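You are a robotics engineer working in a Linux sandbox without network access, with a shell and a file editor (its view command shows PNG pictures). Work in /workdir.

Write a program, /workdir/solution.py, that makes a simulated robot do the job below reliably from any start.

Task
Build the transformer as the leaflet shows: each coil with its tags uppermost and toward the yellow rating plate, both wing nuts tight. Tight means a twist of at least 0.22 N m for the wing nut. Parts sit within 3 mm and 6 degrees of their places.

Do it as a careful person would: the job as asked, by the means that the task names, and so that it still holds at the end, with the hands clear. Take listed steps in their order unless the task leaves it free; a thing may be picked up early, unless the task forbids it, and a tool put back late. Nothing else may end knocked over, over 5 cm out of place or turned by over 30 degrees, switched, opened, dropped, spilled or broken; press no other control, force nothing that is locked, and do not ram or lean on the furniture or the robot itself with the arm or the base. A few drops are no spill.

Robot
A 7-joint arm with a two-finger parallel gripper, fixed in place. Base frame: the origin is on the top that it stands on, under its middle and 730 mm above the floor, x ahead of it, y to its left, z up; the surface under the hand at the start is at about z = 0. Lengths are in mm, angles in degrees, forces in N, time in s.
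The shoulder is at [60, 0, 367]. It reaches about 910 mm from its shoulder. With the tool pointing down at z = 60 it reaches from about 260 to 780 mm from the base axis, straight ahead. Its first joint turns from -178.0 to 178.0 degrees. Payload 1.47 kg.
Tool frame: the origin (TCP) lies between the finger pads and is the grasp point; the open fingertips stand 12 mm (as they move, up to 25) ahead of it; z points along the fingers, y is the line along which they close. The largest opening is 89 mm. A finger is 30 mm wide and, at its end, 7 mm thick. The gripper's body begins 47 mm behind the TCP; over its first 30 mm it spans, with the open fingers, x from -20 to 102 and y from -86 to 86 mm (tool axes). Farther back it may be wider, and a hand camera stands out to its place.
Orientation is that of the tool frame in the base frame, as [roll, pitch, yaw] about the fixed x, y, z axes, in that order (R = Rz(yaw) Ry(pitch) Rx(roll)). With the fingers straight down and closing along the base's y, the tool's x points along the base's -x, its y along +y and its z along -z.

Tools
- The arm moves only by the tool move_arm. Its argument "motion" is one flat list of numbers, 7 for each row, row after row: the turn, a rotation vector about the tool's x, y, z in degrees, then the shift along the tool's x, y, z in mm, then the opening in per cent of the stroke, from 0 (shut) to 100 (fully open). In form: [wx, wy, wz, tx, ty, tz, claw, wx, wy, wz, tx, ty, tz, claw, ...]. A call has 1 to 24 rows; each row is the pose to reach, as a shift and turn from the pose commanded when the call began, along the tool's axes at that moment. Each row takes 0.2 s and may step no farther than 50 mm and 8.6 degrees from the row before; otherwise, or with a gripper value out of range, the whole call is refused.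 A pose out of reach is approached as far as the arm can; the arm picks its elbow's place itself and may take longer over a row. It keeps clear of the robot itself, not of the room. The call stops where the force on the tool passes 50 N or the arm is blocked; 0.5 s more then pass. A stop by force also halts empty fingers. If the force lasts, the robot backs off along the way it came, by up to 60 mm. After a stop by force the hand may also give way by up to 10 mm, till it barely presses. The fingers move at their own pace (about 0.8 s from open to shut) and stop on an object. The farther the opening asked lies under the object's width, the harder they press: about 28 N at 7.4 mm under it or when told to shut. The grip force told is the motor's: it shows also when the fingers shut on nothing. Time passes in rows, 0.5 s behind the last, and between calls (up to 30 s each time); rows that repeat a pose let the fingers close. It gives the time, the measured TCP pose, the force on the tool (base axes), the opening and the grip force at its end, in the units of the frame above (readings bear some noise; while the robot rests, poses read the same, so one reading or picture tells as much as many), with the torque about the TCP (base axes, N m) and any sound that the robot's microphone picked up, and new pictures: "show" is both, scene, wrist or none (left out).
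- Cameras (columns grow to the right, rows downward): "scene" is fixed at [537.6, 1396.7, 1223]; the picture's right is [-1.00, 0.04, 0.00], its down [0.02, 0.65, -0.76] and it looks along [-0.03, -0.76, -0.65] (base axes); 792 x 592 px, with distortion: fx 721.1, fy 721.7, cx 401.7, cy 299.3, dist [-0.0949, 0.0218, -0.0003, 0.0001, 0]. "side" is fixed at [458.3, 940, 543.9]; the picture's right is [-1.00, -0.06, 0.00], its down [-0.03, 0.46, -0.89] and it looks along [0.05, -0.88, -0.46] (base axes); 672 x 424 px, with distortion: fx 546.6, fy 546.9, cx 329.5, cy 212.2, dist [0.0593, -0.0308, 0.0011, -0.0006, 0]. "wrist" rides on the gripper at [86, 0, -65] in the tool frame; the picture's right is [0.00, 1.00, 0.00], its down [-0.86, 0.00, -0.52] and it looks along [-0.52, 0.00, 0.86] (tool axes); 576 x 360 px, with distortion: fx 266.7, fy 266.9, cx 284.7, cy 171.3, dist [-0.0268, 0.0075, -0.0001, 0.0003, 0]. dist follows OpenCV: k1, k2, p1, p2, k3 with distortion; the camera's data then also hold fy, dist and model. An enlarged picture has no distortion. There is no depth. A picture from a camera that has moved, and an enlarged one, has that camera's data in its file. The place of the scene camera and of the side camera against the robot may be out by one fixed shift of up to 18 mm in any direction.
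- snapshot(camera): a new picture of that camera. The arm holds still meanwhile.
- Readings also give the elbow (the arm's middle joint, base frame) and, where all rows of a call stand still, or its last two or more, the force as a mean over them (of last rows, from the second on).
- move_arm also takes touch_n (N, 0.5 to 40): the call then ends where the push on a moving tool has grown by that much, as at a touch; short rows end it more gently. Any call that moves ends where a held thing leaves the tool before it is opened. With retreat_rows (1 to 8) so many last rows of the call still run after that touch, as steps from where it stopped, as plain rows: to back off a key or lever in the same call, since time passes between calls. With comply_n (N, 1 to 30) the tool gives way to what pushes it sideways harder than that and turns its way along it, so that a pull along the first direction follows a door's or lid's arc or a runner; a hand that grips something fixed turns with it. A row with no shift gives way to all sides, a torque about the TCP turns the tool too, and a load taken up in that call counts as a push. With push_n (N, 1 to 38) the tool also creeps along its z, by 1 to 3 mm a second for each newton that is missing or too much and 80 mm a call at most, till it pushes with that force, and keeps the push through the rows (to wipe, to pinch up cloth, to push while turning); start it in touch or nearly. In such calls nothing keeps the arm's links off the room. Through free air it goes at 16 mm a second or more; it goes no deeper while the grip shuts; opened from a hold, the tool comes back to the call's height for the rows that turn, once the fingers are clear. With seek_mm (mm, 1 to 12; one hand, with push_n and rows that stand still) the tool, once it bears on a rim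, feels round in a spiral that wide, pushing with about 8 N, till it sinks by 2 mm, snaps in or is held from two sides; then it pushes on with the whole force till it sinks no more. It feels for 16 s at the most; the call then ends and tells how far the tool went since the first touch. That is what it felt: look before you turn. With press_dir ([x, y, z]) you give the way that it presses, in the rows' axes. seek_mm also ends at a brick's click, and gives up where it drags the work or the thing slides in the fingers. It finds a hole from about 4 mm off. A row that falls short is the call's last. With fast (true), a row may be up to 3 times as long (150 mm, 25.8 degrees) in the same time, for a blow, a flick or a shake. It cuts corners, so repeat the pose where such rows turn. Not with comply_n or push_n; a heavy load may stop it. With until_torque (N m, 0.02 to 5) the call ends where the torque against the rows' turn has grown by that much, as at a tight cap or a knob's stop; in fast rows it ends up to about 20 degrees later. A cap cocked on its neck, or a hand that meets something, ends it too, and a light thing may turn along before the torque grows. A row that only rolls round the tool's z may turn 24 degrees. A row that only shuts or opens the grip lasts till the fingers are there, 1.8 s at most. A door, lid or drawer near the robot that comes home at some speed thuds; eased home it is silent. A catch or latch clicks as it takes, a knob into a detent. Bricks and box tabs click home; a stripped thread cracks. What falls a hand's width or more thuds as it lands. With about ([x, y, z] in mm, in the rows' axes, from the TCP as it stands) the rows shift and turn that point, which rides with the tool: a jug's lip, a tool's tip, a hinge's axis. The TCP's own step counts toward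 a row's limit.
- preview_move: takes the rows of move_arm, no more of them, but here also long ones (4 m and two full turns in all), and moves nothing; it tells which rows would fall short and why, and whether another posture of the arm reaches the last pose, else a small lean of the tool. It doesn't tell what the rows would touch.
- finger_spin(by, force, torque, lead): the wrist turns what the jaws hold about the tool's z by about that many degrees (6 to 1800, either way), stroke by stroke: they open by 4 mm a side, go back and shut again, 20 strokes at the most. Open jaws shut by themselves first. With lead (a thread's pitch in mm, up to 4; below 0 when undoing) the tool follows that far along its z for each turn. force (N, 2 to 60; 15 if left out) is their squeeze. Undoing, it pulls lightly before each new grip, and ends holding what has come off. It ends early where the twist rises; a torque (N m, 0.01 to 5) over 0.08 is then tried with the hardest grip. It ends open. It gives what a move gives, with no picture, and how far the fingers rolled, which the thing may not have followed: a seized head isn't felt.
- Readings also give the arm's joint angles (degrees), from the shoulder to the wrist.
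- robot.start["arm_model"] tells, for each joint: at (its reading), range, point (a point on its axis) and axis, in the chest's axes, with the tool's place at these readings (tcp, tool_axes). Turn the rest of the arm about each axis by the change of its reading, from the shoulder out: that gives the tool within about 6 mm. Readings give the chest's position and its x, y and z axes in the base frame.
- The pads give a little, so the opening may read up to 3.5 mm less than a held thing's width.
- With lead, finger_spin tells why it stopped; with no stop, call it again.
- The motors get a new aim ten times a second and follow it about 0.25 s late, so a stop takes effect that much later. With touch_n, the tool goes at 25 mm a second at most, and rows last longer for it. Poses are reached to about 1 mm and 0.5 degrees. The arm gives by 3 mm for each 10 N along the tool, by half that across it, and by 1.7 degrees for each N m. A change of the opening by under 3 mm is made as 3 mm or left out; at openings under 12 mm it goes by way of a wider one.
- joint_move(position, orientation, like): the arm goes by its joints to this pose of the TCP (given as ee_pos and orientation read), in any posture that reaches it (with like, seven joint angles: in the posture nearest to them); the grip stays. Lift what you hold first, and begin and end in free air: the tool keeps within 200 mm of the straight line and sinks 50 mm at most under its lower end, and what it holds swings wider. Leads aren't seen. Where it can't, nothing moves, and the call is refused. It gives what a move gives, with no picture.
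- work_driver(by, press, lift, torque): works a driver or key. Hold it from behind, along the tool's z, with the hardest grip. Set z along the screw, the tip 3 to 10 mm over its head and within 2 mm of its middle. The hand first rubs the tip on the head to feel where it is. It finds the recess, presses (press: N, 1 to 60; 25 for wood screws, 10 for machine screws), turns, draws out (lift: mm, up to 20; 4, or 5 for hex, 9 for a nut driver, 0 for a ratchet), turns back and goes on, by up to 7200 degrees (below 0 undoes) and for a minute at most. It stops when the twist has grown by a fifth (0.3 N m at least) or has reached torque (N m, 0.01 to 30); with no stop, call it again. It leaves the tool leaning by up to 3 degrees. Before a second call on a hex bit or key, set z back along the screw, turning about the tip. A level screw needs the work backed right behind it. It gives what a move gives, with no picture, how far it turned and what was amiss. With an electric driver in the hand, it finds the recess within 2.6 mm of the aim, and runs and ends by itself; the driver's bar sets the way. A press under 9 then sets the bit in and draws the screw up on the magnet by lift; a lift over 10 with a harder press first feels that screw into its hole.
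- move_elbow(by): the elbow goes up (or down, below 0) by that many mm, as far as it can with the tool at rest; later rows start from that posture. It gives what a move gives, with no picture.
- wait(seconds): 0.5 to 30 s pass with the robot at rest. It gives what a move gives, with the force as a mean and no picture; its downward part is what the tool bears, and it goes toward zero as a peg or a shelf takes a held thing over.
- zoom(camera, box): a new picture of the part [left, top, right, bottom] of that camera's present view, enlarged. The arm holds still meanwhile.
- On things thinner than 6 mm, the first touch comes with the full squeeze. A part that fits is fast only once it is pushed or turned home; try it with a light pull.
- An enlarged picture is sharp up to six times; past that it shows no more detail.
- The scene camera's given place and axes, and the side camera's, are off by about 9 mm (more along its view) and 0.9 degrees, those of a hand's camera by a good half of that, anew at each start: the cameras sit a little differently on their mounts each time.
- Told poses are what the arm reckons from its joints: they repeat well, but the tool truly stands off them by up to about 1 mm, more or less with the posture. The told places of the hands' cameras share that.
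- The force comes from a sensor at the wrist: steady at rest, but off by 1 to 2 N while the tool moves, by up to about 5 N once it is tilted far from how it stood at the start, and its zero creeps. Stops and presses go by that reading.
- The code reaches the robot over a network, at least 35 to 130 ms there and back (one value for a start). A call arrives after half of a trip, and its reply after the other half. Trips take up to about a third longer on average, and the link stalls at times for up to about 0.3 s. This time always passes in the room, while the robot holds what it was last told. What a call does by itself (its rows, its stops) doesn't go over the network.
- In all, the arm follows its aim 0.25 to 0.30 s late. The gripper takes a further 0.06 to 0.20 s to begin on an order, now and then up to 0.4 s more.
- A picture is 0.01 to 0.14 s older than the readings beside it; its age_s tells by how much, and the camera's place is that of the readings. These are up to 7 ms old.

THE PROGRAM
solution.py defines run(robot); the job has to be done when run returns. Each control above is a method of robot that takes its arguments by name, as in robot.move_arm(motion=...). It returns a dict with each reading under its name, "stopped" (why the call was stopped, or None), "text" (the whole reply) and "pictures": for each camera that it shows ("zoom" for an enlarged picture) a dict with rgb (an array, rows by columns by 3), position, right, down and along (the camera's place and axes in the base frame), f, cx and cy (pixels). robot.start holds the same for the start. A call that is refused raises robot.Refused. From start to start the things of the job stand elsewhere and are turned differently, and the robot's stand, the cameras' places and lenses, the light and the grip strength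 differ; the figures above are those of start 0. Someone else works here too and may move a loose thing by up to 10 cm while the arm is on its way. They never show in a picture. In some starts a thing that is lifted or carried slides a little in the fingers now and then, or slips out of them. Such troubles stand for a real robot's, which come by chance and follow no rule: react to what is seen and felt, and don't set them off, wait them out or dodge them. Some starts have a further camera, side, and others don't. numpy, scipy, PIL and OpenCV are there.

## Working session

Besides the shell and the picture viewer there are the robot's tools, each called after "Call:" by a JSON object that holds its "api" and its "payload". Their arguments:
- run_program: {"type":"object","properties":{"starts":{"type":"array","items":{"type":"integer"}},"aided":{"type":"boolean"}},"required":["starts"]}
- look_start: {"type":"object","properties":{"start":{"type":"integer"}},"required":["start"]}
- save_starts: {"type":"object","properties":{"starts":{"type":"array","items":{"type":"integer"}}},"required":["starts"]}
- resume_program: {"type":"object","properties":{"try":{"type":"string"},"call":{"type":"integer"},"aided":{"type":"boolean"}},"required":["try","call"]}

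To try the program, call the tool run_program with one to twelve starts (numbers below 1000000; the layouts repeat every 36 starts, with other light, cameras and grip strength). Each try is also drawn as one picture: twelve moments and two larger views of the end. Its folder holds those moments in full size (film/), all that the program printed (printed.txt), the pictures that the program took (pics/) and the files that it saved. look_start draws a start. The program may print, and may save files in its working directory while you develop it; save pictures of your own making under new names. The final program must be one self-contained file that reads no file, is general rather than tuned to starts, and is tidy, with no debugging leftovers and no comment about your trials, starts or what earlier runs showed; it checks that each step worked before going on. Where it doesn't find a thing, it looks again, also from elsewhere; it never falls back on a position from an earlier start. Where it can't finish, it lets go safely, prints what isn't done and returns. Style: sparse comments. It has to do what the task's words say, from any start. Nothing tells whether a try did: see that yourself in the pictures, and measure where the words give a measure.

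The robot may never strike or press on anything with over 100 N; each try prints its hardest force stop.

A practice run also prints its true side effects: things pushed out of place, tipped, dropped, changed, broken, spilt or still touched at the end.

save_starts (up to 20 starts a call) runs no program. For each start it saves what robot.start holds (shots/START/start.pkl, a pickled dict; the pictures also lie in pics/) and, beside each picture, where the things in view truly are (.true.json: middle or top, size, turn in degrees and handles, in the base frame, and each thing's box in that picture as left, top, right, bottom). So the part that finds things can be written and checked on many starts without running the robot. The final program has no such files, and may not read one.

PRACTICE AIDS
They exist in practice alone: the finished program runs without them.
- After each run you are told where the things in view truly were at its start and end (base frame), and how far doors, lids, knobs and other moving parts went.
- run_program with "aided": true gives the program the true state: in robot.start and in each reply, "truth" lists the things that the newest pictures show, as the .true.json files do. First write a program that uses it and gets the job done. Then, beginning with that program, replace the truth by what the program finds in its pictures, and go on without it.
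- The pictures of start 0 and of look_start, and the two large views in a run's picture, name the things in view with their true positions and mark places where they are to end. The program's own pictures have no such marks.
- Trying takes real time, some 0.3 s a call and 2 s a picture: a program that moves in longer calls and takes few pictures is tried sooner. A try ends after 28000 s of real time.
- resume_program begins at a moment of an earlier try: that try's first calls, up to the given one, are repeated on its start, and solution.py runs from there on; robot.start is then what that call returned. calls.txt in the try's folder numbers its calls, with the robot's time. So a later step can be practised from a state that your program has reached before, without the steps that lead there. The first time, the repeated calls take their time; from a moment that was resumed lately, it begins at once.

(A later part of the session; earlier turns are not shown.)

```bash
cd /workdir && cat src/h_plan.py
```

```text
# ---------------------------------------------------------------- planning

LIFT, STEEP = 55, 13
OVER_CORE = STUD_TOP + 12
REGRIP = 100
PUSH = 42


@dataclass(eq=False)
class Pinch:
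    """Two sides to hold a thing by, and how deep and how far aside their middle may lie on the pads."""
    axis: np.ndarray
    centre: np.ndarray
    width: float
    depths: tuple
    least_depth: float
    slides: tuple = (0, -9, 9)
    rolls: tuple = tuple(range(0, 360, 15))
    flat: bool = True
    cost: float = 0

    def held(self, tool, T):
        """A thing's pose in the tool's frame once the fingers have closed on it."""
        T = inverse(tool) @ T
        centre, normal = apply(T, self.centre), T[:3, :3] @ self.axis
        R = swing(normal, np.sign(normal[1]) * Y) if self.flat else np.eye(3)
        return pose(R, centre * (1, 0, 1)) @ shift(*-centre) @ T


@dataclass(eq=False)
class Handling:
    """How a kind is held, which of its poses are the same, and its rests with the regrips they cost."""
    pinches: list
    same: list
    rests: list


def symmetries(step, height=None):
    flips = [SAME] if height is None else [SAME, shift(z=height) @ turn(0, 180)]
    return [turn(2, yaw) @ flip for yaw in range(0, 360, step) for flip in flips]


def coil_handling(height):
    half = height / 2
    pinches = [Pinch(X, half * Z, 50, (half - 2, half - 7, 0), -8),
               Pinch(Z, half * Z, height, (15, 5), -10, cost=5)]
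    return Handling(pinches, [SAME], [(Z, 0), (-Y, 1), (-Z, 2), (X, 2), (-X, 2)])


NUT_PINCHES = [Pinch(Y, 15 * Z, 3.4, (4,), 3, (0,), (180,)),
               Pinch(X, 18 * Z, 38, (6.5, 5, 3.5, 2), 1, (0, -5, 5, -9, 9), flat=False),
               Pinch(Z, 10.5 * Z, 21, (6.5, 4, 2), 1, (0,), cost=20),
               *(Pinch(Y, 15 * Z + 14 * side * X, 3.4, (5, 3), 1, (0, -5, 5),
                       tuple(180 + side * np.array((30, 45, 60, 67))), cost=20) for side in (-1, 1))]
HANDLING = {
    COLLAR: Handling([Pinch(axis, 3 * Z, 47.6, (6, 4, 1.8), -1) for axis in (X, Y)],
                     symmetries(90, 6), [(Z, 0), (-Z, 0)]),
    YELLOW: coil_handling(30),
    GREEN: coil_handling(24),
    YOKE: Handling([Pinch(Y, 12 * Z, 25, (9, 5, 1), -4), Pinch(Z, 12 * Z, 24, (9, 5, 1), -4)],
                   symmetries(180, 24), [(Z, 0), (-Z, 0), (X, 1), (-X, 1), (Y, 2), (-Y, 2)]),
    STRAP: Handling([Pinch(Y, 2.25 * Z, 30, (6, 4, 1.3), -0.5)], symmetries(180, 4.5), [(Z, 0), (-Z, 0)]),
    NUT: Handling(NUT_PINCHES, symmetries(30), [(Z, 0), (Y, 1), (-Y, 1)])}


@dataclass(eq=False)
class Seat:
    """Where a part belongs, in the frame of the core."""
    kind: Kind
    x: float
    z: float

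    @property
    def pose(self):
        return shift(self.x, 0, self.z)

    @property
    def rim(self):
        """The height at which the part meets the leg or the stud."""
        return LEG_TOP if self.z < LEG_TOP else STUD_TOP

    @property
    def slack(self):
        """How high over its seat the part may be let go to slide down."""
        return LEG_TOP - 10 - self.z if self.z < LEG_TOP else 3


SEATS = [*(Seat(kind, x, z) for kind, z in ((COLLAR, 36), (YELLOW, 42), (COLLAR, 72), (GREEN, 78)) for x in LEGS),
         Seat(YOKE, 0, LEG_TOP), Seat(STRAP, 0, 129), *(Seat(NUT, x, 133.5) for x in LEGS)]


@dataclass(eq=False)
class Grip:
    cost: float
    pinch: Pinch
    tool: np.ndarray
    opening: float = 0
    slant: float = 0
    push: np.ndarray = None

    def raised(self, height):
        """The tool's pose on its way in, which runs along the pads and ends steeply."""
        up = Z - self.tool[:3, 1] * self.tool[2, 1]
        back = self.tool[:3, 2] - up * self.tool[2, 2] / up[2]
        return shift(*height * up / up[2] - self.slant * max(height - STEEP, 0) * unit(back)) @ self.tool


def lean(tools):
    return np.degrees(np.arccos(np.clip(-tools[..., 2, 2], -1, 1)))


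def squared(thing):
    """A thing's pose, with a tilt taken out that is too small to be true."""
    up = thing.pose[2, :3]
    axis = np.round(up / np.abs(up).max() * 0.51)
    if angle(up, axis) > (7 if thing.kind is NUT and axis[2] else 3):
        return thing.pose
    return nudged(thing.pose, thing.middle, np.r_[np.radians(rotvec(swing(thing.pose[:3, :3] @ axis, Z))), 0, 0, 0])


def all_grips(kind, T, present):
    """All ways to close the fingers on a thing, the plainest first."""
    grips = []
    for pinch in HANDLING[kind].pinches:
        normal, centre = T[:3, :3] @ pinch.axis, apply(T, pinch.centre)
        slope = 90 - angle(normal, Z)
        roll, side, depth, slide = np.array(list(
            itertools.product(pinch.rolls, (0, 180), pinch.depths, pinch.slides))).T
        offsets = pose(rot(2, 0 * side), np.c_[-slide, 0 * slide, depth - fingertip(pinch.width)])
        square = T @ pose(swing(Y, pinch.axis), pinch.centre) @ turn(1, roll) @ turn(2, side) @ offsets
        for skew in {0, -round(slope), -12, 12, -24, 24}:
            if abs(slope + skew) > 40 or abs(skew) > 30:
                continue
            tools = nudged(square, centre, np.r_[np.radians(skew) * unit(np.cross(normal, Z)), 0, 0, 0])
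            costs = (pinch.cost + 0.4 * lean(tools) + abs(skew) * (1 if pinch.flat else 0.2) + 0.8 * np.abs(slide)
                     + 15 * (max(pinch.depths) - depth) / (max(pinch.depths) - pinch.least_depth)
                     + norm(tools[:, :3, 0] - present[:3, 0]) * 2)
            deep = depth - pinch.width / 2 * np.sin(np.radians(abs(skew))) >= pinch.least_depth
            good = (lean(tools) < 70) & (deep | (not pinch.flat and skew == -round(slope)))
            grips += [Grip(cost, pinch, tool) for cost, tool in zip(costs[good], tools[good])]
    return sorted(grips, key=lambda grip: grip.cost)


def clear(space, width, tools):
    """Whether there is room for the hand to hold a thing of this width, and to let go."""
    return not (space.blocks(hand_shape(round(width + 7)), tools) or space.blocks(finger_shape(round(width)), tools))


def placement(bench, space, seat, held, width):
    """The best way to put a held part on: cost, its pose on the core, and how far it has to slide."""
    if seat.kind is NUT and (width > 8 or angle(held[:3, 2], -Z) > 3 or norm(held[:2, 3]) > 1):
        return None
    found = []
    for same in HANDLING[seat.kind].same:
        tool = bench.core @ seat.pose @ same @ inverse(held)
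        if lean(tool) > 50:
            continue
        top, slide = OVER_CORE - seat.z, None
        for rise in np.r_[np.arange(top, seat.slack, -8), np.arange(seat.slack, 0, -3), 0]:
            if not clear(space, width, shift(z=rise) @ tool):
                break
            slide = rise
        if slide is not None and slide <= seat.slack:
            posture = space.posture(shift(z=top) @ tool, bench.arm.joints, [shift(z=slide) @ tool])
            if posture is not None:
                wrist = 0.2 * abs(posture[6] + 120) if seat.kind is NUT else 0.02 * abs(posture[6])
                cost = 0.3 * lean(tool) + 0.2 * slide + 0.02 * strain(posture[None])[0] + wrist
                found.append((cost, seat.pose @ same, slide))
    return min(found, key=lambda way: way[0], default=None)


def set_downs(kind, held, width):
    """The ways to stand a held thing on the bench, best first: cost, and its pose over the origin."""
    wrist, found = -held[2, :3], []
    for (up, regrips), tipped in itertools.product(HANDLING[kind].rests, (0, 10, 20) if kind is NUT else (0,)):
        up = from_rotvec(tipped * unit(np.cross(up, wrist))) @ up
        if angle(up, wrist) < 70:
            T = pose(swing(up, Z), -swing(up, Z) @ kind.shape.middle)
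            T[2, 3] -= apply(T, kind.shape.vertices)[:, 2].min()
            for fall in (0.5,) if kind is NUT else (0.5, 3, 6):
                if clear(BARE_BENCH, width, shift(z=fall) @ T @ inverse(held)):
                    cost = REGRIP * (1 + regrips) + 0.3 * angle(up, wrist) + tipped + 5 * fall
                    found.append((cost, shift(z=fall) @ T))
                    break
    return sorted(found, key=lambda way: way[0])


def plain_set_down(kind, held, width):
    """A held thing's pose over the origin with the fingers straight down, however it then lies."""
    T = turn(0, 180) @ held
    lowest = min(apply(T, kind.shape.vertices)[:, 2].min(), -fingertip(width + 7) - 1.5)
    return shift(z=0.5 - lowest) @ T


def free_place(bench, kind, held, width):
    """A pose for a held thing on the open bench, where the arm reaches it from all sides."""
    space, room = bench.space(), Shape()
    room.block(span(65), span(65), (2, 80))
    spots = [T[:3, 3] for T in bench.room @ grid(range(-480, 481, 40), (-150, -190, -230), [0])
             if not space.blocks(room, T)]
    spots.sort(key=lambda spot: abs(norm((spot - SHOULDER)[:2]) - 440) + 0.1 * norm(spot - bench.arm.tool[:3, 3]))
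    ways = [T for _, T in set_downs(kind, held, width)] + [plain_set_down(kind, held, width)]
    for T, spot in itertools.product(ways, spots[:6]):
        found = []
        for place in grid([spot[0]], [spot[1]], range(0, 360, 30)) @ T:
            tool = place @ inverse(held)
            posture = space.posture(shift(z=LIFT) @ tool, bench.arm.joints, [tool])
            if posture is not None and clear(space, width, tool):
                found.append((strain(posture[None])[0] + 0.2 * abs(posture[6]), place))
        if found:
            return min(found, key=lambda way: way[0])[1]
    return None


def finds_way_in(grip, extent, space, itself):
    """Sets the opening and the slant with which the hand gets to a grip."""
    for grip.opening in (round(extent) + 14, round(extent) + 7):
        hand = hand_shape(min(grip.opening, 88))
        if grip.opening < FULL_WIDTH and not space.blocks(hand, grip.tool):
            for grip.slant in (0, 1, 2.2) if lean(grip.tool) > 10 else (0,):
                way = np.array([grip.raised(height) for height in (0, 6, STEEP, 22, 32, 43, LIFT)])
                if not space.blocks(hand, way) and not itself.blocks(hand, way):
                    return True
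    return False


def best_grip(bench, thing, seat):
    """The grip that gets a thing to its seat most simply, or with no seat, out of the way."""
    kind, T = thing.kind, squared(thing)
    error = bench.hover(kind.shape, T)
    error *= abs(error) < 3
    T = shift(z=-error) @ T
    space, itself = bench.space(but=thing), Space([(kind.shape, T, 1)])
    outlooks, best = {}, None
    for grip in all_grips(kind, T, bench.arm.tool):
        if best is not None and (grip.cost >= best.cost or len(outlooks) > 8 and best.cost < REGRIP):
            break
        width, held = grip.pinch.width, grip.pinch.held(grip.tool, T)
        key = (width, *np.round(held * (10, 10, 10, 1)).ravel())
        if best is not None and grip.cost + outlooks.get(key, 0) >= best.cost:
            continue
        if space.blocks(finger_shape(round(width)), grip.tool):
            continue
        extent = 2 * np.abs(apply(inverse(grip.tool) @ T, kind.shape.vertices)[:, 1]).max()
        if not finds_way_in(grip, extent, space, itself):
            continue
        posture = space.posture(grip.raised(LIFT), bench.arm.joints, [grip.tool])
        if posture is None:
            continue
        if key not in outlooks:
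            ways = [seat and placement(bench, space, seat, held, width), *set_downs(kind, held, width)]
            outlooks[key] = min((way[0] for way in ways if way), default=np.inf)
        cost = grip.cost + outlooks[key] + (8 if grip.opening < extent + 10 else 0) + 3 * grip.slant + 0.25 * max(abs(posture[4]) - 70, 0)
        if cost < (np.inf if best is None else best.cost):
            best = Grip(cost, grip.pinch, shift(z=error) @ grip.tool, grip.opening, grip.slant)
    return best


def best_push(bench, thing):
    """How the shut fingers can push a thing to where there is more room, or None."""
    space, points = bench.space(but=thing), apply(thing.pose, thing.kind.shape.vertices)
    around, pushes = bench.space(-20, thing), []
    for bearing, height, side in itertools.product(range(0, 360, 20), (3, BOARD_TOP + 1.5), (90, -90)):
        ahead = rot(2, bearing) @ X
        behind = ((points - thing.middle) @ ahead).min() - 11
        start = pose(rot(2, bearing + side) @ rot(0, 180),
                     thing.middle * (1, 1, 0) + (height + fingertip(0)) * Z + behind * ahead)
        steps = (LIFT * Z, 25 * Z, 0 * Z, PUSH * ahead / 2, PUSH * ahead)
        way = np.array([shift(*step) @ start for step in steps])
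        moved = np.array([shift(*(length * ahead + 3 * Z)) @ thing.pose for length in (10, 25, PUSH)])
        if height > points[:, 2].max() - 3 or space.blocks(hand_shape(0), way):
            continue
        if not around.blocks(thing.kind.shape, moved, -1.5):
            room = beyond(apply(moved[-1:], thing.kind.shape.middle), around.frames[1:], around.halves[1:])
            cost = height - room.min() + 2 * norm(start[:3, 0] - bench.arm.tool[:3, 0])
            pushes.append(Grip(cost, None, start, push=PUSH * ahead))
    for grip in sorted(pushes, key=lambda grip: grip.cost):
        ends = [grip.tool, shift(*grip.push) @ grip.tool]
        if space.posture(grip.raised(LIFT), bench.arm.joints, ends) is not None:
            return grip
    return None
```

```bash
cd /workdir && cat src/i_job.py
```

```text
# ---------------------------------------------------------------- the job

TIGHT = 0.32
WINGS_FREE = 49
BY_THE_WINGS = shift(z=11 + fingertip(3.4)) @ turn(0, 180)


def roll_rows(degrees, step, lead=0):
    """Rows that turn about the tool's axis and follow a thread with this lead."""
    n = int(np.ceil(abs(degrees) / step))
    return np.outer(np.arange(1, n + 1) / n, (0, 0, degrees, 0, 0, lead * degrees / 360))


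class Job:
    def __init__(self, robot):
        self.arm = Arm(robot)
        self.bench = Bench(self.arm)
        self.kind = self.pinch = None
        self.last_place = self.arm.tool[:3, 3]

    @property
    def held(self):
        return self.arm.load.pose

    def holding(self):
        if self.arm.lost():
            self.arm.load, self.last_place = None, self.arm.tool[:3, 3]
        return self.arm.load is not None

    def check_grip(self):
        if not self.holding():
            raise Trouble('the part slipped out')

    def lowest(self):
        """The height of the lowest point of the fingers and of what they hold."""
        bodies = [(finger_shape(round(self.arm.width)), self.arm.tool), *self.arm.carried()]
        return min(apply(T, shape.vertices)[:, 2].min() for shape, T in bodies)

    def on_core(self, point):
        return (np.abs(apply(inverse(self.bench.core), point)[:2]) < (75, 40)).all()

    def rise(self, height=LIFT):
        if height > 0:
            self.arm.glide(shift(z=height) @ self.arm.tool, 12)

    def lower(self, goal, touch=6, step=5):
        """Goes down to a pose unless something is in the way; gives how far it fell short."""
        self.arm.glide(goal, step, touch_n=touch)
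        return self.arm.tool[2, 3] - goal[2, 3]

    def enter(self, grip):
        """Brings the fingers down about a thing; tells whether nothing was in their way."""
        if grip.slant and not self.arm.glide(grip.raised(STEEP), 5, touch_n=6):
            return False
        return self.lower(grip.tool) < 3

    def leave(self, grip):
        here = replace(grip, tool=self.arm.tool)
        for height in (STEEP, LIFT) if grip.slant else (LIFT,):
            self.arm.glide(here.raised(height), 12)

    def choose(self, seat):
        """The next thing to handle for a seat, and how to plan that; it may be one in the way."""
        bench = self.bench
        bench.search(seat.kind)
        wanted = [thing for thing in bench.things if thing.kind is seat.kind]
        if not wanted:
            raise GiveUp(f'no {seat.kind.name} was found')
        beside = [thing for thing in bench.things if thing not in wanted
                  and any(norm(thing.middle - other.middle) < 110 for other in wanted)]
        for things, plan in ((wanted, lambda thing: best_grip(bench, thing, seat)),
                             (wanted, lambda thing: best_push(bench, thing)),
                             (beside, lambda thing: best_grip(bench, thing, None))):
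            grips = {thing: grip for thing in things if (grip := plan(thing))}
            if grips:
                thing = min(grips, key=lambda thing: grips[thing].cost + min(
                    norm(thing.middle - other.middle) for other in wanted))
                return thing, grips[thing], plan
        bench.things = [thing for thing in bench.things if thing not in wanted]
        self.last_place = wanted[0].middle
        raise Trouble(f'no way to take the {seat.kind.name}')

    def approach(self, thing, grip, plan):
        """Comes over a thing and looks again, till thing and grip agree."""
        arm, bench = self.arm, self.bench
        for _ in range(4):
            self.last_place = thing.middle
            if not bench.go(grip.raised(LIFT), [grip.tool]):
                bench.things.remove(thing)
                raise Trouble('no way to the part')
            arm.jaws(grip.opening or 40)
            seen = bench.inspect(thing)
            if seen is not None:
                bench.review(0, seen.middle, 130)
            if seen not in bench.things or seen.kind is not thing.kind:
                raise Trouble('the part is not where it was')
            thing, grip = seen, plan(seen)
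            if grip is None:
                raise Trouble('no room for the fingers')
            distance, turned = gap(arm.tool, grip.raised(LIFT))
            if distance < 15 and turned < 18 and nearest(grip.tool, arm.joints) is not None:
                if abs(grip.opening - arm.opening) > 2:
                    arm.jaws(grip.opening)
                arm.glide(grip.raised(LIFT))
                return thing, grip
        raise Trouble('the part looks different each time')

    def push(self, thing, grip):
        arm = self.arm
        if self.enter(grip):
            start = arm.tool
            arm.glide(shift(*grip.push) @ start, 4, touch_n=8)
            way = (arm.tool - start)[:3, 3]
            thing.pose, thing.pictures = shift(*way - 4 * unit(way)) @ thing.pose, []
            arm.glide(shift(*-4 * unit(way)) @ arm.tool)
        self.rise()
        arm.jaws(40)
        self.last_place = thing.middle
        self.bench.inspect(thing)

    def take(self, thing, grip):
        arm, bench, kind = self.arm, self.bench, thing.kind
        if not self.enter(grip):
            self.leave(grip)
            bench.review(6, thing.middle, 130)
            raise Trouble('something is in the way of the fingers')
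        views, others = [*thing.pictures[-1:], bench.zoom(*thing.body)], bench.bodies(thing)
        seen, thing.pictures = assess(kind, thing.pose, views, others, bench.hover), []
        off = apply(seen.pose, grip.pinch.centre) - apply(thing.pose, grip.pinch.centre)
        if norm(off) > 4 or judge(*seen.body, views[-1], others)[1] < 0.4:
            self.leave(grip)
            raise Trouble('the part has moved')
        for _ in range(3):
            miss = (grip.tool[:3, 3] + off - arm.tool[:3, 3]) * (1, 1, 0)
            if abs(miss @ arm.tool[:3, 0]) < (0.4 if grip.pinch is NUT_PINCHES[0] else 2) and norm(miss) < 2:
                break
            arm.glide(shift(*0.7 * miss) @ arm.tool)
        held = grip.pinch.held(arm.tool, squared(seen))
        arm.jaws(0)
        if not -4.5 < arm.width - grip.pinch.width < 5 or arm.width < 2:
            arm.jaws(grip.opening)
            self.leave(grip)
            raise Trouble('the fingers did not close on the part')
        bench.things.remove(thing)
        self.kind, self.pinch, arm.load = kind, grip.pinch, Load(kind.shape, held, grip.pinch.width)
        self.leave(grip)
        if self.on_core(thing.middle):
            self.rise(OVER_CORE - self.lowest())
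        self.measure_hold()

    def measure_hold(self):
        """Finds how the part lies between the fingers now."""
        arm, shape = self.arm, self.kind.shape
        self.check_grip()
        picture, centre = self.bench.zoom(shape, arm.tool @ self.held), apply(self.held, self.pinch.centre)
        if self.pinch is NUT_PINCHES[0]:
            T, share = in_hand(PINCHED_NUT, self.held, centre, 0.6, picture)
            share += 0.15
        else:
            T, share = in_hand(shape, self.held, centre, 4 if self.pinch.flat else 8, picture)
        if share > 0.45:
            arm.load.pose = T
        return share > 0.45

    def carry(self, tool, also):
        if not self.bench.go(tool, [also]):
            self.arm.jaws(0)
            self.check_grip()
            raise Trouble('no way with the part')

    def let_go(self):
        self.arm.jaws(self.pinch.width + 7)
        self.arm.load, self.last_place = None, self.arm.tool[:3, 3]

    def set_down(self):
        """Stands the held thing on the open bench."""
        arm, bench, kind = self.arm, self.bench, self.kind
        for _ in range(3):
            held, place = self.held, free_place(bench, kind, self.held, self.pinch.width)
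            if place is None:
                break
            self.carry(shift(z=LIFT) @ place @ inverse(held), place @ inverse(held))
            self.measure_hold()
            distance, turned = gap(held, self.held)
            if distance > 2.5 or turned > 5:
                continue
            goal = place @ inverse(self.held)
            arm.glide(shift(z=15) @ goal, 12)
            self.lower(goal, 3, 1.5)
            T = arm.tool @ self.held
            self.let_go()
            self.rise()
            self.last_place = T[:3, 3]
            bench.things.append(Thing(kind, T))
            bench.inspect(bench.things[-1])
            return
        raise Trouble('no place to put the part down')

    def aim(self, seat, part, height):
        """The tool's pose with the held part at this height over its place."""
        return self.bench.core @ shift(z=height - seat.z) @ part @ inverse(self.held)

    def put_on(self, seat):
        """Threads the held part on the core; tells whether its hold allows that."""
        arm, bench = self.arm, self.bench
        seen = True
        for attempt in range(7):
            if not seen or attempt == 3:
                bench.refind_core()
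            self.check_grip()
            way = placement(bench, bench.space(), seat, self.held, self.pinch.width)
            if way is None:
                return False
            held, (_, part, slide) = self.held, way
            if max(gap(arm.tool, self.aim(seat, part, OVER_CORE))) > 20:
                self.carry(self.aim(seat, part, OVER_CORE), self.aim(seat, part, seat.z + slide))
            if not self.measure_hold():
                raise Trouble('the part is not seen between the fingers')
            seen, over = bench.follow_core(), self.aim(seat, part, OVER_CORE)
            if seen and max(gap(held, self.held)) < 2 and max(gap(arm.tool, over)) < 20:
                arm.glide(over)
                if self.thread(seat, part, slide) or not self.holding():
                    return True
                self.rise(over[2, 3] - arm.tool[2, 3])
        return False

    def thread(self, seat, part, slide):
        """Comes down to the rim, measures again and goes on; tells whether the part went on."""
        if seat.rim < STUD_TOP and self.lower(self.aim(seat, part, seat.rim + 4)) > 3:
            return False
        self.measure_hold()
        self.bench.follow_core()
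        self.settle(self.aim(seat, part, seat.rim + 3))
        return self.start_nut() if seat.kind is NUT else self.slide_on(seat, slide)

    def settle(self, goal):
        """Comes to a pose as closely as the joints allow."""
        arm = self.arm
        for share in (1, 0.6, 0.6):
            miss = goal[:3, 3] - arm.tool[:3, 3]
            if norm(miss[:2]) > 0.5 or norm(miss) > 2 or gap(arm.tool, goal)[1] > 0.7:
                arm.glide(shift(*(share - 1) * miss) @ goal)

    def feel_down(self, height, rest, step):
        """Brings the tool down to a height, and yields to the side that a chamfer pushes it to."""
        arm = self.arm
        for _ in range(5):
            if self.lower(shift(z=height - arm.tool[2, 3]) @ arm.tool, 6, step) < 1.5:
                return True
            before = arm.tool[2, 3]
            arm.glide(shift(z=-2) @ arm.tool, 0.7)
            push = arm.force - rest
            if before - arm.tool[2, 3] < 1.2:
                if norm(push[:2]) < 0.12 * push[2]:
                    break
                arm.glide(shift(*0.6 * unit(push * (1, 1, 0)) + 1.5 * Z) @ arm.tool)
        return False

    def slide_on(self, seat, slide):
        """Brings the held part down the leg or the studs; tells whether it went."""
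        arm = self.arm
        rest = arm.force
        below = arm.tool[2, 3] - apply(arm.tool @ self.held, seat.kind.shape.vertices)[:, 2].min()
        if not self.feel_down(below + seat.rim - 6, rest, 1):
            return False
        down = self.feel_down(below + seat.z + slide + 1, rest, 4)
        return down or arm.tool[2, 3] - below < seat.z + 3.5

    def start_nut(self):
        """Sets the nut on the stud and turns it; tells whether it then holds against a light pull."""
        arm = self.arm
        rest = arm.force
        self.lower(shift(z=-7) @ arm.tool, 3, 0.5)
        arm.rows([STILL] * 3, push_n=5)
        arm.rows(roll_rows(min(140 - arm.joints[6], 270), 15), push_n=5, until_torque=0.2)
        for pull in (3.3, 1.4, 1.4, 1.4):
            arm.rows(np.outer((0.3, 0.6, 1, 1, 1), (0, 0, 0, 0, 0, -pull)))
            if (arm.force - rest)[2] < -2.5:
                arm.rows([self.give(rest)] * 3)
                return True
        return False

    def give(self, rest):
        """The row that gives way to the force on the tool."""
        return np.r_[0, 0, 0, self.arm.tool[:3, :3].T @ (self.arm.force - rest) * (0.08, 0.12, 0.28)]

    def grips_wings(self):
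        return 2 < self.arm.width < 8

    def snug(self, slack):
        """Turns the nut on in small steps; tells whether its twist has got to TIGHT."""
        arm = self.arm
        for step in range(20):
            arm.rows(roll_rows(3.5, 2, 1))
            twist = arm.moment[2] - slack
            if twist > TIGHT:
                return True
            if step > 3 and twist < 0.05 or arm.joints[6] > 165:
                break
        return False

    def run_down(self, aside=STILL):
        """Turns the nut by half turns till it is tight; tells whether it got so."""
        arm = self.arm
        for _ in range(18):
            back = roll_rows(-180, 22.5) if arm.joints[6] > 20 else []
            arm.jaws(WINGS_FREE, np.array([STILL, *back]) + aside)
            rest, slack = arm.force, arm.moment[2]
            stopped = arm.jaws(0, roll_rows(min(95 - arm.joints[6], 180), 15, 1), until_torque=0.1)
            if not self.grips_wings():
                break
            if stopped and self.snug(slack):
                return True
            aside = self.give(rest)
        return False

    def retighten(self, nut):
        """Takes a nut on its stud by the wings; tells whether it is tight or could be made so."""
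        arm, bench = self.arm, self.bench
        grips = [nut @ turn(2, yaw) @ inverse(BY_THE_WINGS) for yaw in (0, 180)]
        postures = [bench.space().posture(shift(z=25) @ bench.core @ grip, arm.joints) for grip in grips]
        grip = grips[int(np.argmin([np.inf if q is None else abs(q[6] + 20) for q in postures]))]
        if not bench.go(shift(z=25) @ bench.core @ grip, [bench.core @ grip]):
            return False
        arm.jaws(WINGS_FREE)
        if not bench.follow_core():
            bench.refind_core()
            return False
        tight = False
        arm.glide(shift(z=25) @ bench.core @ grip)
        if self.lower(bench.core @ grip) < 3:
            self.settle(bench.core @ grip)
            slack = arm.moment[2]
            arm.jaws(0)
            tight = self.grips_wings() and (self.snug(slack) or self.run_down())
            arm.jaws(WINGS_FREE)
        self.rise(OVER_CORE + 20 - self.lowest())
        return tight

    def advance(self, seat):
        """Handles one thing for a seat; tells whether that has filled the seat."""
        thing, grip = self.approach(*self.choose(seat))
        if grip.push is not None:
            self.push(thing, grip)
            return False
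        self.take(thing, grip)
        if thing.kind is not seat.kind or not self.put_on(seat):
            self.set_down()
            return False
        if seat.kind is NUT and self.holding():
            aside, self.arm.load = np.r_[0, 0, 0, (self.held - BY_THE_WINGS)[:3, 3]], None
            self.run_down(aside)
        self.let_go()
        self.rise(OVER_CORE + 20 - self.lowest())
        if not self.bench.seated(seat):
            raise Trouble('the part is not seen on its seat')
        return True

    def recover(self, seat):
        """Frees the hand and looks for what was lost; tells whether that fell on its seat."""
        if self.holding():
            self.set_down()
            return False
        if self.on_core(self.last_place):
            self.rise(OVER_CORE + 20 - self.lowest())
        self.arm.jaws(FULL_WIDTH)
        if self.on_core(self.last_place) and self.bench.examine(seat):
            return True
        self.bench.look_about(self.last_place)
        return False

    def install(self, seat):
        troubled = False
        for _ in range(14):
            try:
                if troubled and self.recover(seat) or self.advance(seat):
                    return
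                troubled = False
            except Trouble:
                troubled = True
        raise GiveUp(f'the {seat.kind.name} would not go on')

    def secure(self, seat):
        """Makes sure of a nut's twist, now that both bear on the strap."""
        bench = self.bench
        for _ in range(3):
            del bench.built[seat]
            if not bench.examine(seat):
                self.install(seat)
            if self.retighten(bench.built[seat]):
                return
        raise GiveUp('a wing nut is not tight')

    def withdraw(self):
        """Puts down what is held, and takes the open hand away."""
        arm = self.arm
        if self.holding():
            try:
                self.set_down()
            except Trouble:
                self.lower(shift(z=-self.lowest()) @ arm.tool, 4)
                self.let_go()
        self.rise(OVER_CORE + 80 - self.lowest())
        arm.jaws(FULL_WIDTH)


def run(robot):
    job = Job(robot)
    try:
        job.arm.unwind()
        job.bench.explore()
        for seat in SEATS:
            job.install(seat)
        for seat in SEATS[-2:]:
            job.secure(seat)
    except (GiveUp, Trouble, robot.Refused) as reason:
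        left = [seat.kind.name for seat in SEATS if seat not in job.bench.built]
        print(f'Not finished: {reason}.', f'Not put on: {", ".join(left)}.' if left else '')
    job.withdraw()
```

```bash
cd /workdir && cat src/g_bench.py src/f_kinds.py
```

```text
# ---------------------------------------------------------------- the bench

SURE = 0.6


def slab(top):
    s = Shape()
    s.block(span(2000), span(2000), (-50, top))
    return s


BARE_BENCH = Space([(slab(0), SAME, 0.7)])


def grid(xs, ys, yaws):
    return np.array([shift(x, y) @ turn(2, yaw) for x, y, yaw in itertools.product(xs, ys, yaws)])


def levelled(T):
    return shift(*T[:2, 3]) @ turn(2, heading(T[:3, 0]))


def on_bench(shape, T):
    return T[2, 3]


class Bench:
    """What is known of the core, the boards, the leaflet and the loose things."""

    def __init__(self, arm):
        self.arm = arm
        self.core = self.room = self.leaflet = None
        self.boards, self.things, self.built = {}, [], {}

    def stack(self):
        return [(seat.kind.shape, self.core @ T) for seat, T in self.built.items()]

    def bodies(self, but=None):
        """All that may hide something from the camera, but for one thing or shape."""
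        bodies = [(STAND, SAME), (CORE.shape, self.core), (LEAFLET, self.leaflet), *self.stack(),
                  *self.arm.carried(), *(thing.body for thing in self.things if thing is not but)]
        return [(shape, T) for shape, T in bodies if T is not None and shape is not but]

    def space(self, floor=0, but=None):
        """The obstacles, with all under the floor's height taken as one."""
        obstacles = [(slab(floor), np.eye(4), 0.7), (STAND, np.eye(4), 5)]
        if self.core is not None:
            obstacles += [(ROOM, self.room, 10), (CORE.shape, self.core, 1.5)]
            obstacles += [(*body, 1.5) for body in self.stack()]
            obstacles += [(BOARDS[side], T, 0.7) for side, T in self.boards.items()]
            obstacles += [(*thing.body, 2) for thing in self.things if thing is not but]
            if self.leaflet is None:
                obstacles += [(LEAFLET, self.room @ shift(x, 230), 10) for x in (-200, 200)]
            else:
                obstacles.append((LEAFLET, self.leaflet, 8))
        return Space(obstacles)

    def hover(self, shape, T):
        """How high a thing would be over the bench, the board or the stand under it."""
        points = apply(T, shape.vertices)
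        lowest, ground = points[:, 2].min(), 0
        feet = points[points[:, 2] < lowest + 2]
        for side, deck in [*self.boards.items(), (0, self.core)]:
            if (np.abs(apply(inverse(deck), feet)[:, :2]) < ((127, 107) if side else (77, 52))).all(1).any():
                x, y, _ = apply(inverse(deck) @ T, shape.middle)
                if shape is COLLAR.shape and side and np.hypot(abs(side * x + 45) - 40, y + 45) < 12:
                    return lowest - 16
                if shape is STRAP.shape and side > 0 and np.hypot(x - 85, y - 40) < 20:
                    return lowest - 17
                ground = BOARD_TOP
        return lowest - ground

    def go(self, tool, also=()):
        """Goes to a pose by a way well over the bench; tells whether it got there."""
        arm, space = self.arm, self.space(floor=45)
        if arm.blocked(space, tool, 0):
            return False
        posture = self.space().posture(tool, arm.joints, also)
        return posture is not None and arm.reach(space, posture)

    def look_at(self, point, aside=0, distance=400):
        """Brings the camera to where it sees a point at a slant; tells whether it got there."""
        bearing, above = heading(point - SHOULDER) + aside, 0 if self.arm.load is None else 80
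        leans = (55, 45, 7, 31, 68) if norm((point - SHOULDER)[:2]) > 480 else (7, 17, 55, 31, -5)
        return any(self.go(viewpoint(point, bearing + off, lean, distance, above))
                   for lean in leans for off in (0, 25, -25))

    def zoom(self, shape, T):
        return self.arm.picture(apply(T, shape.middle + 1.25 * (shape.vertices - shape.middle)))

    def spot_core(self):
        """The core as the camera sees it from here, or None."""
        wide = self.arm.picture()
        for spot in wide.yellow_spots():
            seen = identify([CORE], spot * (1, 1, 0), 20, wide, (), on_bench)
            if seen and seen.share > 0.35:
                seen = identify([CORE], seen.pose[:3, 3], 0, self.zoom(*seen.body), (), on_bench)
                if seen and seen.share > 0.5 and seen.merit > CORE.least:
                    return seen
        return None

    def find_core(self):
        """Finds the core, and from views all round it how the camera sits on the hand."""
        arm = self.arm
        for bearing, radius in itertools.product((0, 35, -35, 70, -70), (370, 290)):
            point = SHOULDER * X + rot(2, bearing) @ (radius * X)
            seen = self.spot_core() if self.go(viewpoint(point, 0.7 * bearing, 15, 400)) else None
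            if seen is None:
                continue
            self.core = self.room = levelled(seen.pose)
            pictures = list(seen.pictures)
            above = viewpoint(self.core[:3, 3] + 125 * Z, heading(self.core[:3, 3] - SHOULDER), 0, 165)
            posture = self.space(45).posture(above, arm.joints)
            for roll in (-120, -40, 40, 120) if posture is not None else ():
                if arm.reach(self.space(45), np.r_[posture[:6], roll]):
                    pictures.append(self.zoom(CORE.shape, self.core))
            starts = np.concatenate([shift(z=z) @ self.core @ grid([0], [0], (-3, 0, 3)) for z in (-9, -3, 3, 9)])
            poses = []
            for picture in pictures:
                moved, scores = picture.sweep(CORE.shape, starts, 25, 1)
                poses += [*fit(CORE.shape, moved[scores.argmax()], [picture], (1, 1, 5, 10, 10, 6),
                               reaches=(4, 3, 3, 2, 1.5, 1, 1))]
            told = arm.mount
            self.core = calibrate(arm, CORE.shape, pictures, poses)
            shares = [judge(CORE.shape, self.core, picture)[1] for picture in pictures]
            if len(shares) > 3 and min(shares) > 0.45:
                return
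            arm.mount = told
        raise GiveUp('the core was not found')

    def fit_core(self, guess):
        """The core's pose near a guess, and the share of its edges that bears this out."""
        before, self.core = self.core, guess
        picture, others = self.zoom(CORE.shape, guess), self.bodies(CORE.shape)
        self.core = before
        T = fit(CORE.shape, guess, [picture], (0.15, 0.15, 3, 4, 4, 0.5), others,
                (5, 4, 3, 2, 1.5, 1, 1))[0]
        return T, judge(CORE.shape, T, picture, others)[1]

    def follow_core(self, *guesses):
        """Measures where the core stands now; tells whether it was seen."""
        T, share = max(map(self.fit_core, guesses or [self.core]), key=lambda found: found[1])
        seen = share > (0.55 if guesses else 0.47)
        if seen:
            self.core = T
        return seen

    def refind_core(self):
        """Looks from farther off for a core that may have been moved."""
        steps = range(-105, 106, 35)
        for aside in (0, 40, -40):
            if self.look_at(self.core[:3, 3], aside):
                poses = self.core @ grid(steps, steps, range(-45, 46, 3))
                poses, scores = self.arm.picture().sweep(CORE.shape, poses, 20, 3, self.arm.carried())
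                if self.follow_core(self.core, *poses[np.argsort(-scores)[:3]]):
                    return
        raise Trouble('the core is not where it was')

    def fixture(self, shape, poses, picture):
        """The best of some poses for a thing that stands level, or None."""
        others = self.bodies(shape)
        poses, scores = picture.sweep(shape, self.room @ poses, 20, 3, others)
        fits = [fit(shape, T, [picture], (0.05, 0.05, 5, 15, 15, 0.5), others, (12, 8, 5, 3, 2, 2))[0]
                for T in poses[np.argsort(-scores)[:8]]]
        best = max(fits, key=lambda T: judge(shape, T, picture, others)[0])
        return levelled(best) if judge(shape, best, picture, others)[1] > SURE else None

    def find_leaflet(self):
        for aside in (0, 35, -35):
            if self.leaflet is None and self.look_at(apply(self.room, (0, 230, 100)), aside, 450):
                poses = grid(range(-240, 241, 30), range(220, 341, 15), range(-12, 13, 3))
                self.leaflet = self.fixture(LEAFLET, poses, self.arm.picture())

    def missing(self):
        kinds = [each.kind for each in (*self.things, *self.built)]
        return [kind for kind in KINDS if kinds.count(kind) < kind.count]

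    def add(self, thing):
        """Notes a thing; a better find takes the place of one that it cuts or outnumbers."""
        if thing is None or thing.share < SURE or thing.merit < thing.kind.least:
            return None
        rivals = [other for other in self.things if Space([(*other.body, -2)]).blocks(*thing.body, -2)]
        same = [other for other in self.things if other.kind is thing.kind]
        if not rivals and thing.kind not in self.missing():
            rivals = [min(same, key=lambda other: other.merit, default=thing)]
        if any(other.merit >= thing.merit for other in rivals):
            return None
        self.things = [other for other in self.things if other not in rivals] + [thing]
        return thing

    def inspect(self, thing):
        """Looks closely at a known thing; gives it as it is now, or None if it has gone."""
        self.things.remove(thing)
        picture, others = self.zoom(*thing.body), self.bodies()
        foot = thing.middle - Z * np.ptp(apply(thing.pose, thing.kind.shape.vertices)[:, 2]) / 2
        found = [best_twin(thing, [picture], others, self.hover),
                 identify(alike([thing.kind]), foot, 5, picture, others, self.hover)]
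        alone = best_of(found)
        if thing.pictures and alone.share > SURE - 0.1:
            views = [*thing.pictures[-2:], picture]
            both = best_of(assess(seen.kind, seen.pose, views, others, self.hover) for seen in (thing, alone))
            if judge(*both.body, picture, others)[1] > alone.share - 0.08 and self.add(both):
                return both
        return self.add(alone)

    def review(self, patience, about=np.zeros(3), within=np.inf):
        """Checks the known things that are in view, and looks for those that are missing."""
        wide = self.arm.picture()
        eye = wide.camera[:3, 3]

        def plain(point):
            return wide.grain(point) < 2 and angle(eye - point, Z) < 55 and norm(point - about) < within

        for side, shape in BOARDS.items():
            if side not in self.boards and angle(wide.camera[:3, 2], apply(self.room, 270 * side * X) - eye) < 20:
                poses = grid(side * np.arange(210, 331, 30), range(-60, 61, 30), range(-16, 17, 2))
                board = self.fixture(shape, poses, wide)
                self.boards.update({} if board is None else {side: board})
        for thing in list(self.things):
            others, points = self.bodies(thing), apply(thing.pose, thing.kind.shape.points)
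            if thing in self.things and plain(thing.middle) and wide.uncovered(points, others).mean() > 0.8:
                unsure = len(thing.pictures) < 2 and within == np.inf
                if unsure or judge(*thing.body, wide, others)[1] < 0.3:
                    self.inspect(thing)
        board_corners = [apply(T, corners((-130, -110, 9), (130, 110, 9))) for T in self.boards.values()]
        for spot in wide.busy_spots(self.bodies()):
            u, v, _ = apply(inverse(self.room), spot)
            if patience == 0 or not self.missing():
                break
            if not (abs(u) < 620 and -350 < v < 330 and plain(spot) and wide.uncovered(spot, self.bodies(), 9)):
                continue
            if patience < 5 and any(norm(points - spot).min() < 14 for points in board_corners):
                continue
            picture = self.arm.picture(spot + corners((-70, -70, 0), (70, 70, 0)))
            seen = identify(alike(self.missing()), spot * (1, 1, 0) + 5 * Z, 22, picture, self.bodies(), self.hover)
            patience -= self.add(seen) is None

    def seated(self, seat):
        """Whether a part is seen on its seat, or a nut anywhere on its stud; notes it as built."""
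        kind, home = seat.kind, self.core @ seat.pose
        picture, others = self.zoom(kind.shape, home), self.bodies()
        starts = [home]
        if kind is NUT:
            starts = [shift(z=z) @ home @ turn(2, yaw) for z in (0, 5) for yaw in range(0, 180, 15)]
        fits = (fit(kind.shape, T, [picture], (3, 3, 8, 1, 1, 2), others) for T in starts)
        seen = max((rated(kind, kind.shape, T, [picture], others) for T in fits),
                   key=lambda thing: thing.merit)
        off = inverse(home) @ seen.pose
        self.seen = (off, (seen.merit, seen.share))
        if seen.share < 0.52 or seen.merit < 0.3 * kind.least or norm(off[:2, 3]) > 2.5:
            return False
        if kind is not NUT and (abs(off[2, 3]) > 3 or gap(off, SAME)[1] > 6):
            return False
        as_seen = shift(z=off[2, 3]) @ turn(2, heading(off[:3, 0]))
        self.built[seat] = seat.pose @ (as_seen if kind is NUT else SAME)
        return True

    def examine(self, seat):
        """Tells whether a part has got to its seat; one that hangs over it is noted as loose."""
        if self.seated(seat):
            return True
        for aside in (-40, 40):
            if self.look_at(apply(self.core, (seat.x, 0, seat.z)), aside, 280):
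                if not self.follow_core():
                    self.refind_core()
                if self.seated(seat):
                    return True
        picture, others = self.zoom(CORE.shape, self.core), self.bodies()
        self.add(best_of(identify([seat.kind], apply(self.core, (seat.x, 0, z)), 15, picture, others, self.hover)
                         for z in np.arange(seat.z, seat.rim + 8, 8)))
        return False

    def views(self):
        """Places to look at and how far aside from, the likeliest first."""
        places = [(-280, 10), (280, 10), (0, -130), (-330, -150), (330, -150), (-450, 100), (450, 100),
                  (-150, 130), (150, 130)]
        return [(apply(self.room, (u, v, 0)), aside) for u, v in places for aside in (-35, 35)]

    def look_about(self, point):
        """Looks for what is missing near a point."""
        for aside in (-35, 35):
            if self.missing() and self.look_at(point * (1, 1, 0), aside, 380):
                self.review(4)

    def search(self, kind):
        """Looks all over the bench for a kind of thing, the second time from nearer."""
        for (patience, off, distance), (point, aside) in itertools.product(((4, 0, 400), (20, 20, 320)), self.views()):
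            if any(thing.kind is kind for thing in self.things):
                return
            if self.look_at(point, aside + off, distance):
                self.review(patience)

    def explore(self):
        self.find_core()
        self.find_leaflet()
        for k, (point, aside) in enumerate(self.views()):
            if k >= 4 and not self.missing():
                break
            if self.look_at(point, aside):
                self.review(3 if k < 4 else 6)


# ---------------------------------------------------------------- the things

def ring(half, z):
    return np.array([(x, y, z) for x in (-half, 0, half) for y in (-half, 0, half) if x or y], float)


def leaning(tilt, bearings, period=360, up=Z):
    """Rests that lean off the one with this side up, as (side up, turn after which it repeats)."""
    return [(swing(Z, up) @ rot(2, bearing) @ rot(1, tilt) @ Z, period) for bearing in bearings]


@dataclass(eq=False)
class Kind:
    """A sort of thing. It is searched by its sketch, which is the same for all its twins."""
    name: str
    count: int
    least: float
    shape: Shape
    sketch: Shape
    rests: list
    twins: list
    paint: np.ndarray
    painted: object

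    def poses(self, place):
        """The ways in which it may lie at a place: for each rest, its turns."""
        step = min(260 / self.sketch.radius, 12)
        for up, period in self.rests:
            R = swing(up, Z)
            T = pose(R, -R @ self.sketch.middle)
            T[2, 3] -= apply(T, self.sketch.vertices)[:, 2].min()
            yaws = np.linspace(0, period, int(period / step) + 1, endpoint=False)
            yield shift(*place) @ turn(2, yaws) @ T


def coil_kind(name, height, band, painted):
    rests = [(Z, 90), (X, 180), *leaning(7, (0, 45)), *leaning(12, (0, 30, 60)), *leaning(19, (0, 30, 60))]
    twins = [turn(2, yaw) @ flip for yaw in range(0, 360, 90)
             for flip in (SAME, shift(z=height) @ turn(1, 180))]
    paint = np.r_[ring(24.3, height / 2 - 2.5), ring(24.3, height / 2 + 2.5)]
    return Kind(name, 2, 120, coil_shape(height, band), bobbin_shape(height, band), rests, twins, paint, painted)


SAME = np.eye(4)
COLLAR = Kind('collar', 4, 80, collar_shape(), plate_shape(), [(Z, 90), *leaning(13, (0, 45))], [SAME],
              np.r_[ring(17, 6), ring(21, 6)], lambda red, blue: red + blue / 2 > 0.22)
YELLOW = coil_kind('yellow coil', 30, 6.5, lambda red, blue: (red > -0.05) & (blue < -0.55))
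GREEN = coil_kind('green coil', 24, 5.4, lambda red, blue: red < -0.08)
STRAP = Kind('strap', 1, 110, strap_shape(), strap_shape(), [(Z, 180), *leaning(6, [0]), *leaning(18, [90])],
             [SAME], ring(9, 4.5) * (3, 1, 1), lambda red, blue: blue - red > -0.08)
YOKE = Kind('yoke', 1, 130, yoke_shape(), bar_shape(),
            [(Z, 180), (X, 90), *leaning(6, [0]), *leaning(12, (0, 50)), *leaning(20, [90])],
            [SAME, shift(z=12) @ turn(0, 90) @ shift(z=-12)],
            np.concatenate([ring(12.5, z) * (2.5, 1, 1) for z in (0, 12, 24)]),
            lambda red, blue: (red > -0.06) & (red < 0.25) & (blue - red < 0))
NUT = Kind('wing nut', 2, 40, nut_shape(), nut_shape(),
           [(Z, 180), (-Z, 180), (Y, 360), *leaning(22, range(0, 360, 45), up=Y), *leaning(22, (0, 90))], [SAME],
           np.array([(x, y, z) for x, z in ((-14, 14), (14, 14), (-11, 10), (11, 10)) for y in (-1.7, 1.7)]),
           lambda red, blue: (red < 0.4) & (blue > -0.7))
KINDS, COILS = (COLLAR, YELLOW, GREEN, STRAP, YOKE, NUT), (YELLOW, GREEN)
CORE = Kind('core', 1, 200, core_shape(), core_shape(), [(Z, 180)], [SAME, turn(2, 180)],
            ring(1, 8.1) * (30, 10, 1) - 37.8 * Y, lambda red, blue: (red > -0.1) & (blue < -0.45))
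PINCHED_NUT = pinched_nut_shape()
LEAFLET, ROOM, STAND = leaflet_shape(), room_shape(), stand_shape()
BOARDS = {side: board_shape(side) for side in (-1, 1)}


@dataclass(eq=False)
class Thing:
    kind: Kind
    pose: np.ndarray
    pictures: list = ()
    merit: float = 0
    share: float = 0

    @property
    def middle(self):
        return apply(self.pose, self.kind.shape.middle)

    @property
    def body(self):
        return self.kind.shape, self.pose


def painted_share(kind, T, pictures):
    votes = []
    for picture in pictures:
        facing = ~kind.shape.hides(apply(inverse(T), picture.camera[None, :3, 3]), kind.paint[None], 0.5)[0]
        votes.append(kind.painted(*picture.tint(apply(T, kind.paint[facing]))))
    votes = np.concatenate(votes)
    return (votes.sum() + 0.5) / (len(votes) + 1)


def rated(kind, shape, poses, pictures, others):
    """A thing with the merit that its edges and its colour give it."""
    merit, share = np.mean([judge(shape, *view, others) for view in zip(poses, pictures)], 0)
    merit *= min(0.3 + painted_share(kind, poses[-1], pictures), 1)
    return Thing(kind, poses[-1], pictures, merit, share)


def assess(kind, T, pictures, others, hover, rough=False):
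    """Fits a thing, or roughly its sketch, to pictures; it is drawn to the height of its rest."""
    shape = kind.sketch if rough else kind.shape
    level = np.abs(T[2, :3]).max() > 0.9993
    stages = ((1 / 30, 0.1, 0.3, (4, 3, 2)) if level else (1 / 30, 10, 2, (4, 3, 2)),
              (1 / 70, 10, 0.4, (1.5, 1, 1) if level else (3, 2, 1.5, 1)))
    for limit, tilt, rise, reaches in stages:
        ray, height = apply(T, shape.middle) - pictures[-1].camera[:3, 3], hover(shape, T)
        if abs(height) < limit * norm(ray):
            T = shift(*ray * height / max(-ray[2], norm(ray) / 2)) @ T
        else:
            rise = 6
        poses = fit(shape, T, pictures, (tilt, tilt, 12, 10, 10, rise), others, reaches)
        T = poses[-1]
    return rated(kind, shape, poses, pictures, others)


def best_of(things):
    def rank(thing):
        level = np.abs(thing.pose[2, :3]).max() > 0.999
        return thing.merit * (1.08 if level else 1) / thing.kind.least ** 0.3
    return max(filter(None, things), key=rank, default=None)


def best_twin(thing, pictures, others, hover):
    return best_of(assess(thing.kind, thing.pose @ twin, pictures, others, hover) for twin in thing.kind.twins)


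def identify(kinds, place, reach, picture, others, hover):
    """The thing that explains the picture best about a place, or None."""
    found = []
    for kind in kinds:
        rests = list(kind.poses(place))
        poses, scores = picture.sweep(kind.sketch, np.concatenate(rests), reach + kind.shape.radius / 2,
                                      0.8 if kind is NUT else 1.2, others)
        groups = np.split(np.arange(len(poses)), np.cumsum([len(rest) for rest in rests])[:-1])
        bests = sorted((group[scores[group].argmax()] for group in groups), key=lambda i: -scores[i])
        best = best_of(assess(kind, poses[i], [picture], others, hover, rough=True)
                       for i in bests[:5] if scores[i] > max(0.5, scores.max() - 0.12))
        if best and best.share > 0.5:
            found.append(best_twin(best, [picture], others, hover))
    return best_of(found)


def in_hand(shape, held, centre, loose, picture):
    """Where a held thing is now, and the share of its edges that bears this out.

    It may have slid down between the pads, and turned by about so many degrees.
    """
    tool, found = picture.tool, []
    down = -tool[2, :3] * (1, 0, 1)
    for tilt, slide in itertools.product((0, -2 * loose, 2 * loose), (0, 2, 4, 6, 8, 11, 14, -2)):
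        T = tool @ nudged(held, centre, np.r_[np.radians(tilt) * Y, slide * down])
        slack = (loose / 2, loose, loose / 2, loose / 2, 0.5, loose / 2)
        T = inverse(tool) @ fit(shape, T, [picture], slack, (), (2, 2, 1.5, 1, 0.7), tool[:3, :3])[0]
        merit, share = judge(shape, tool @ T, picture)
        moved, turned = apply(T @ inverse(held), centre) - centre, gap(T, held)[1]
        found.append((merit * np.exp(-0.04 * turned / loose - 0.01 * norm(moved)
                                     - 0.03 * norm(np.cross(moved, down))), share, T))
        if found[0][1] > 0.72:
            break
    _, share, T = max(found, key=lambda way: way[0])
    return T, share


def alike(kinds):
    """These kinds, and those that may be taken for them."""
    return [kind for kind in KINDS if kind in kinds or kind in COILS and set(kinds) & set(COILS)]
```

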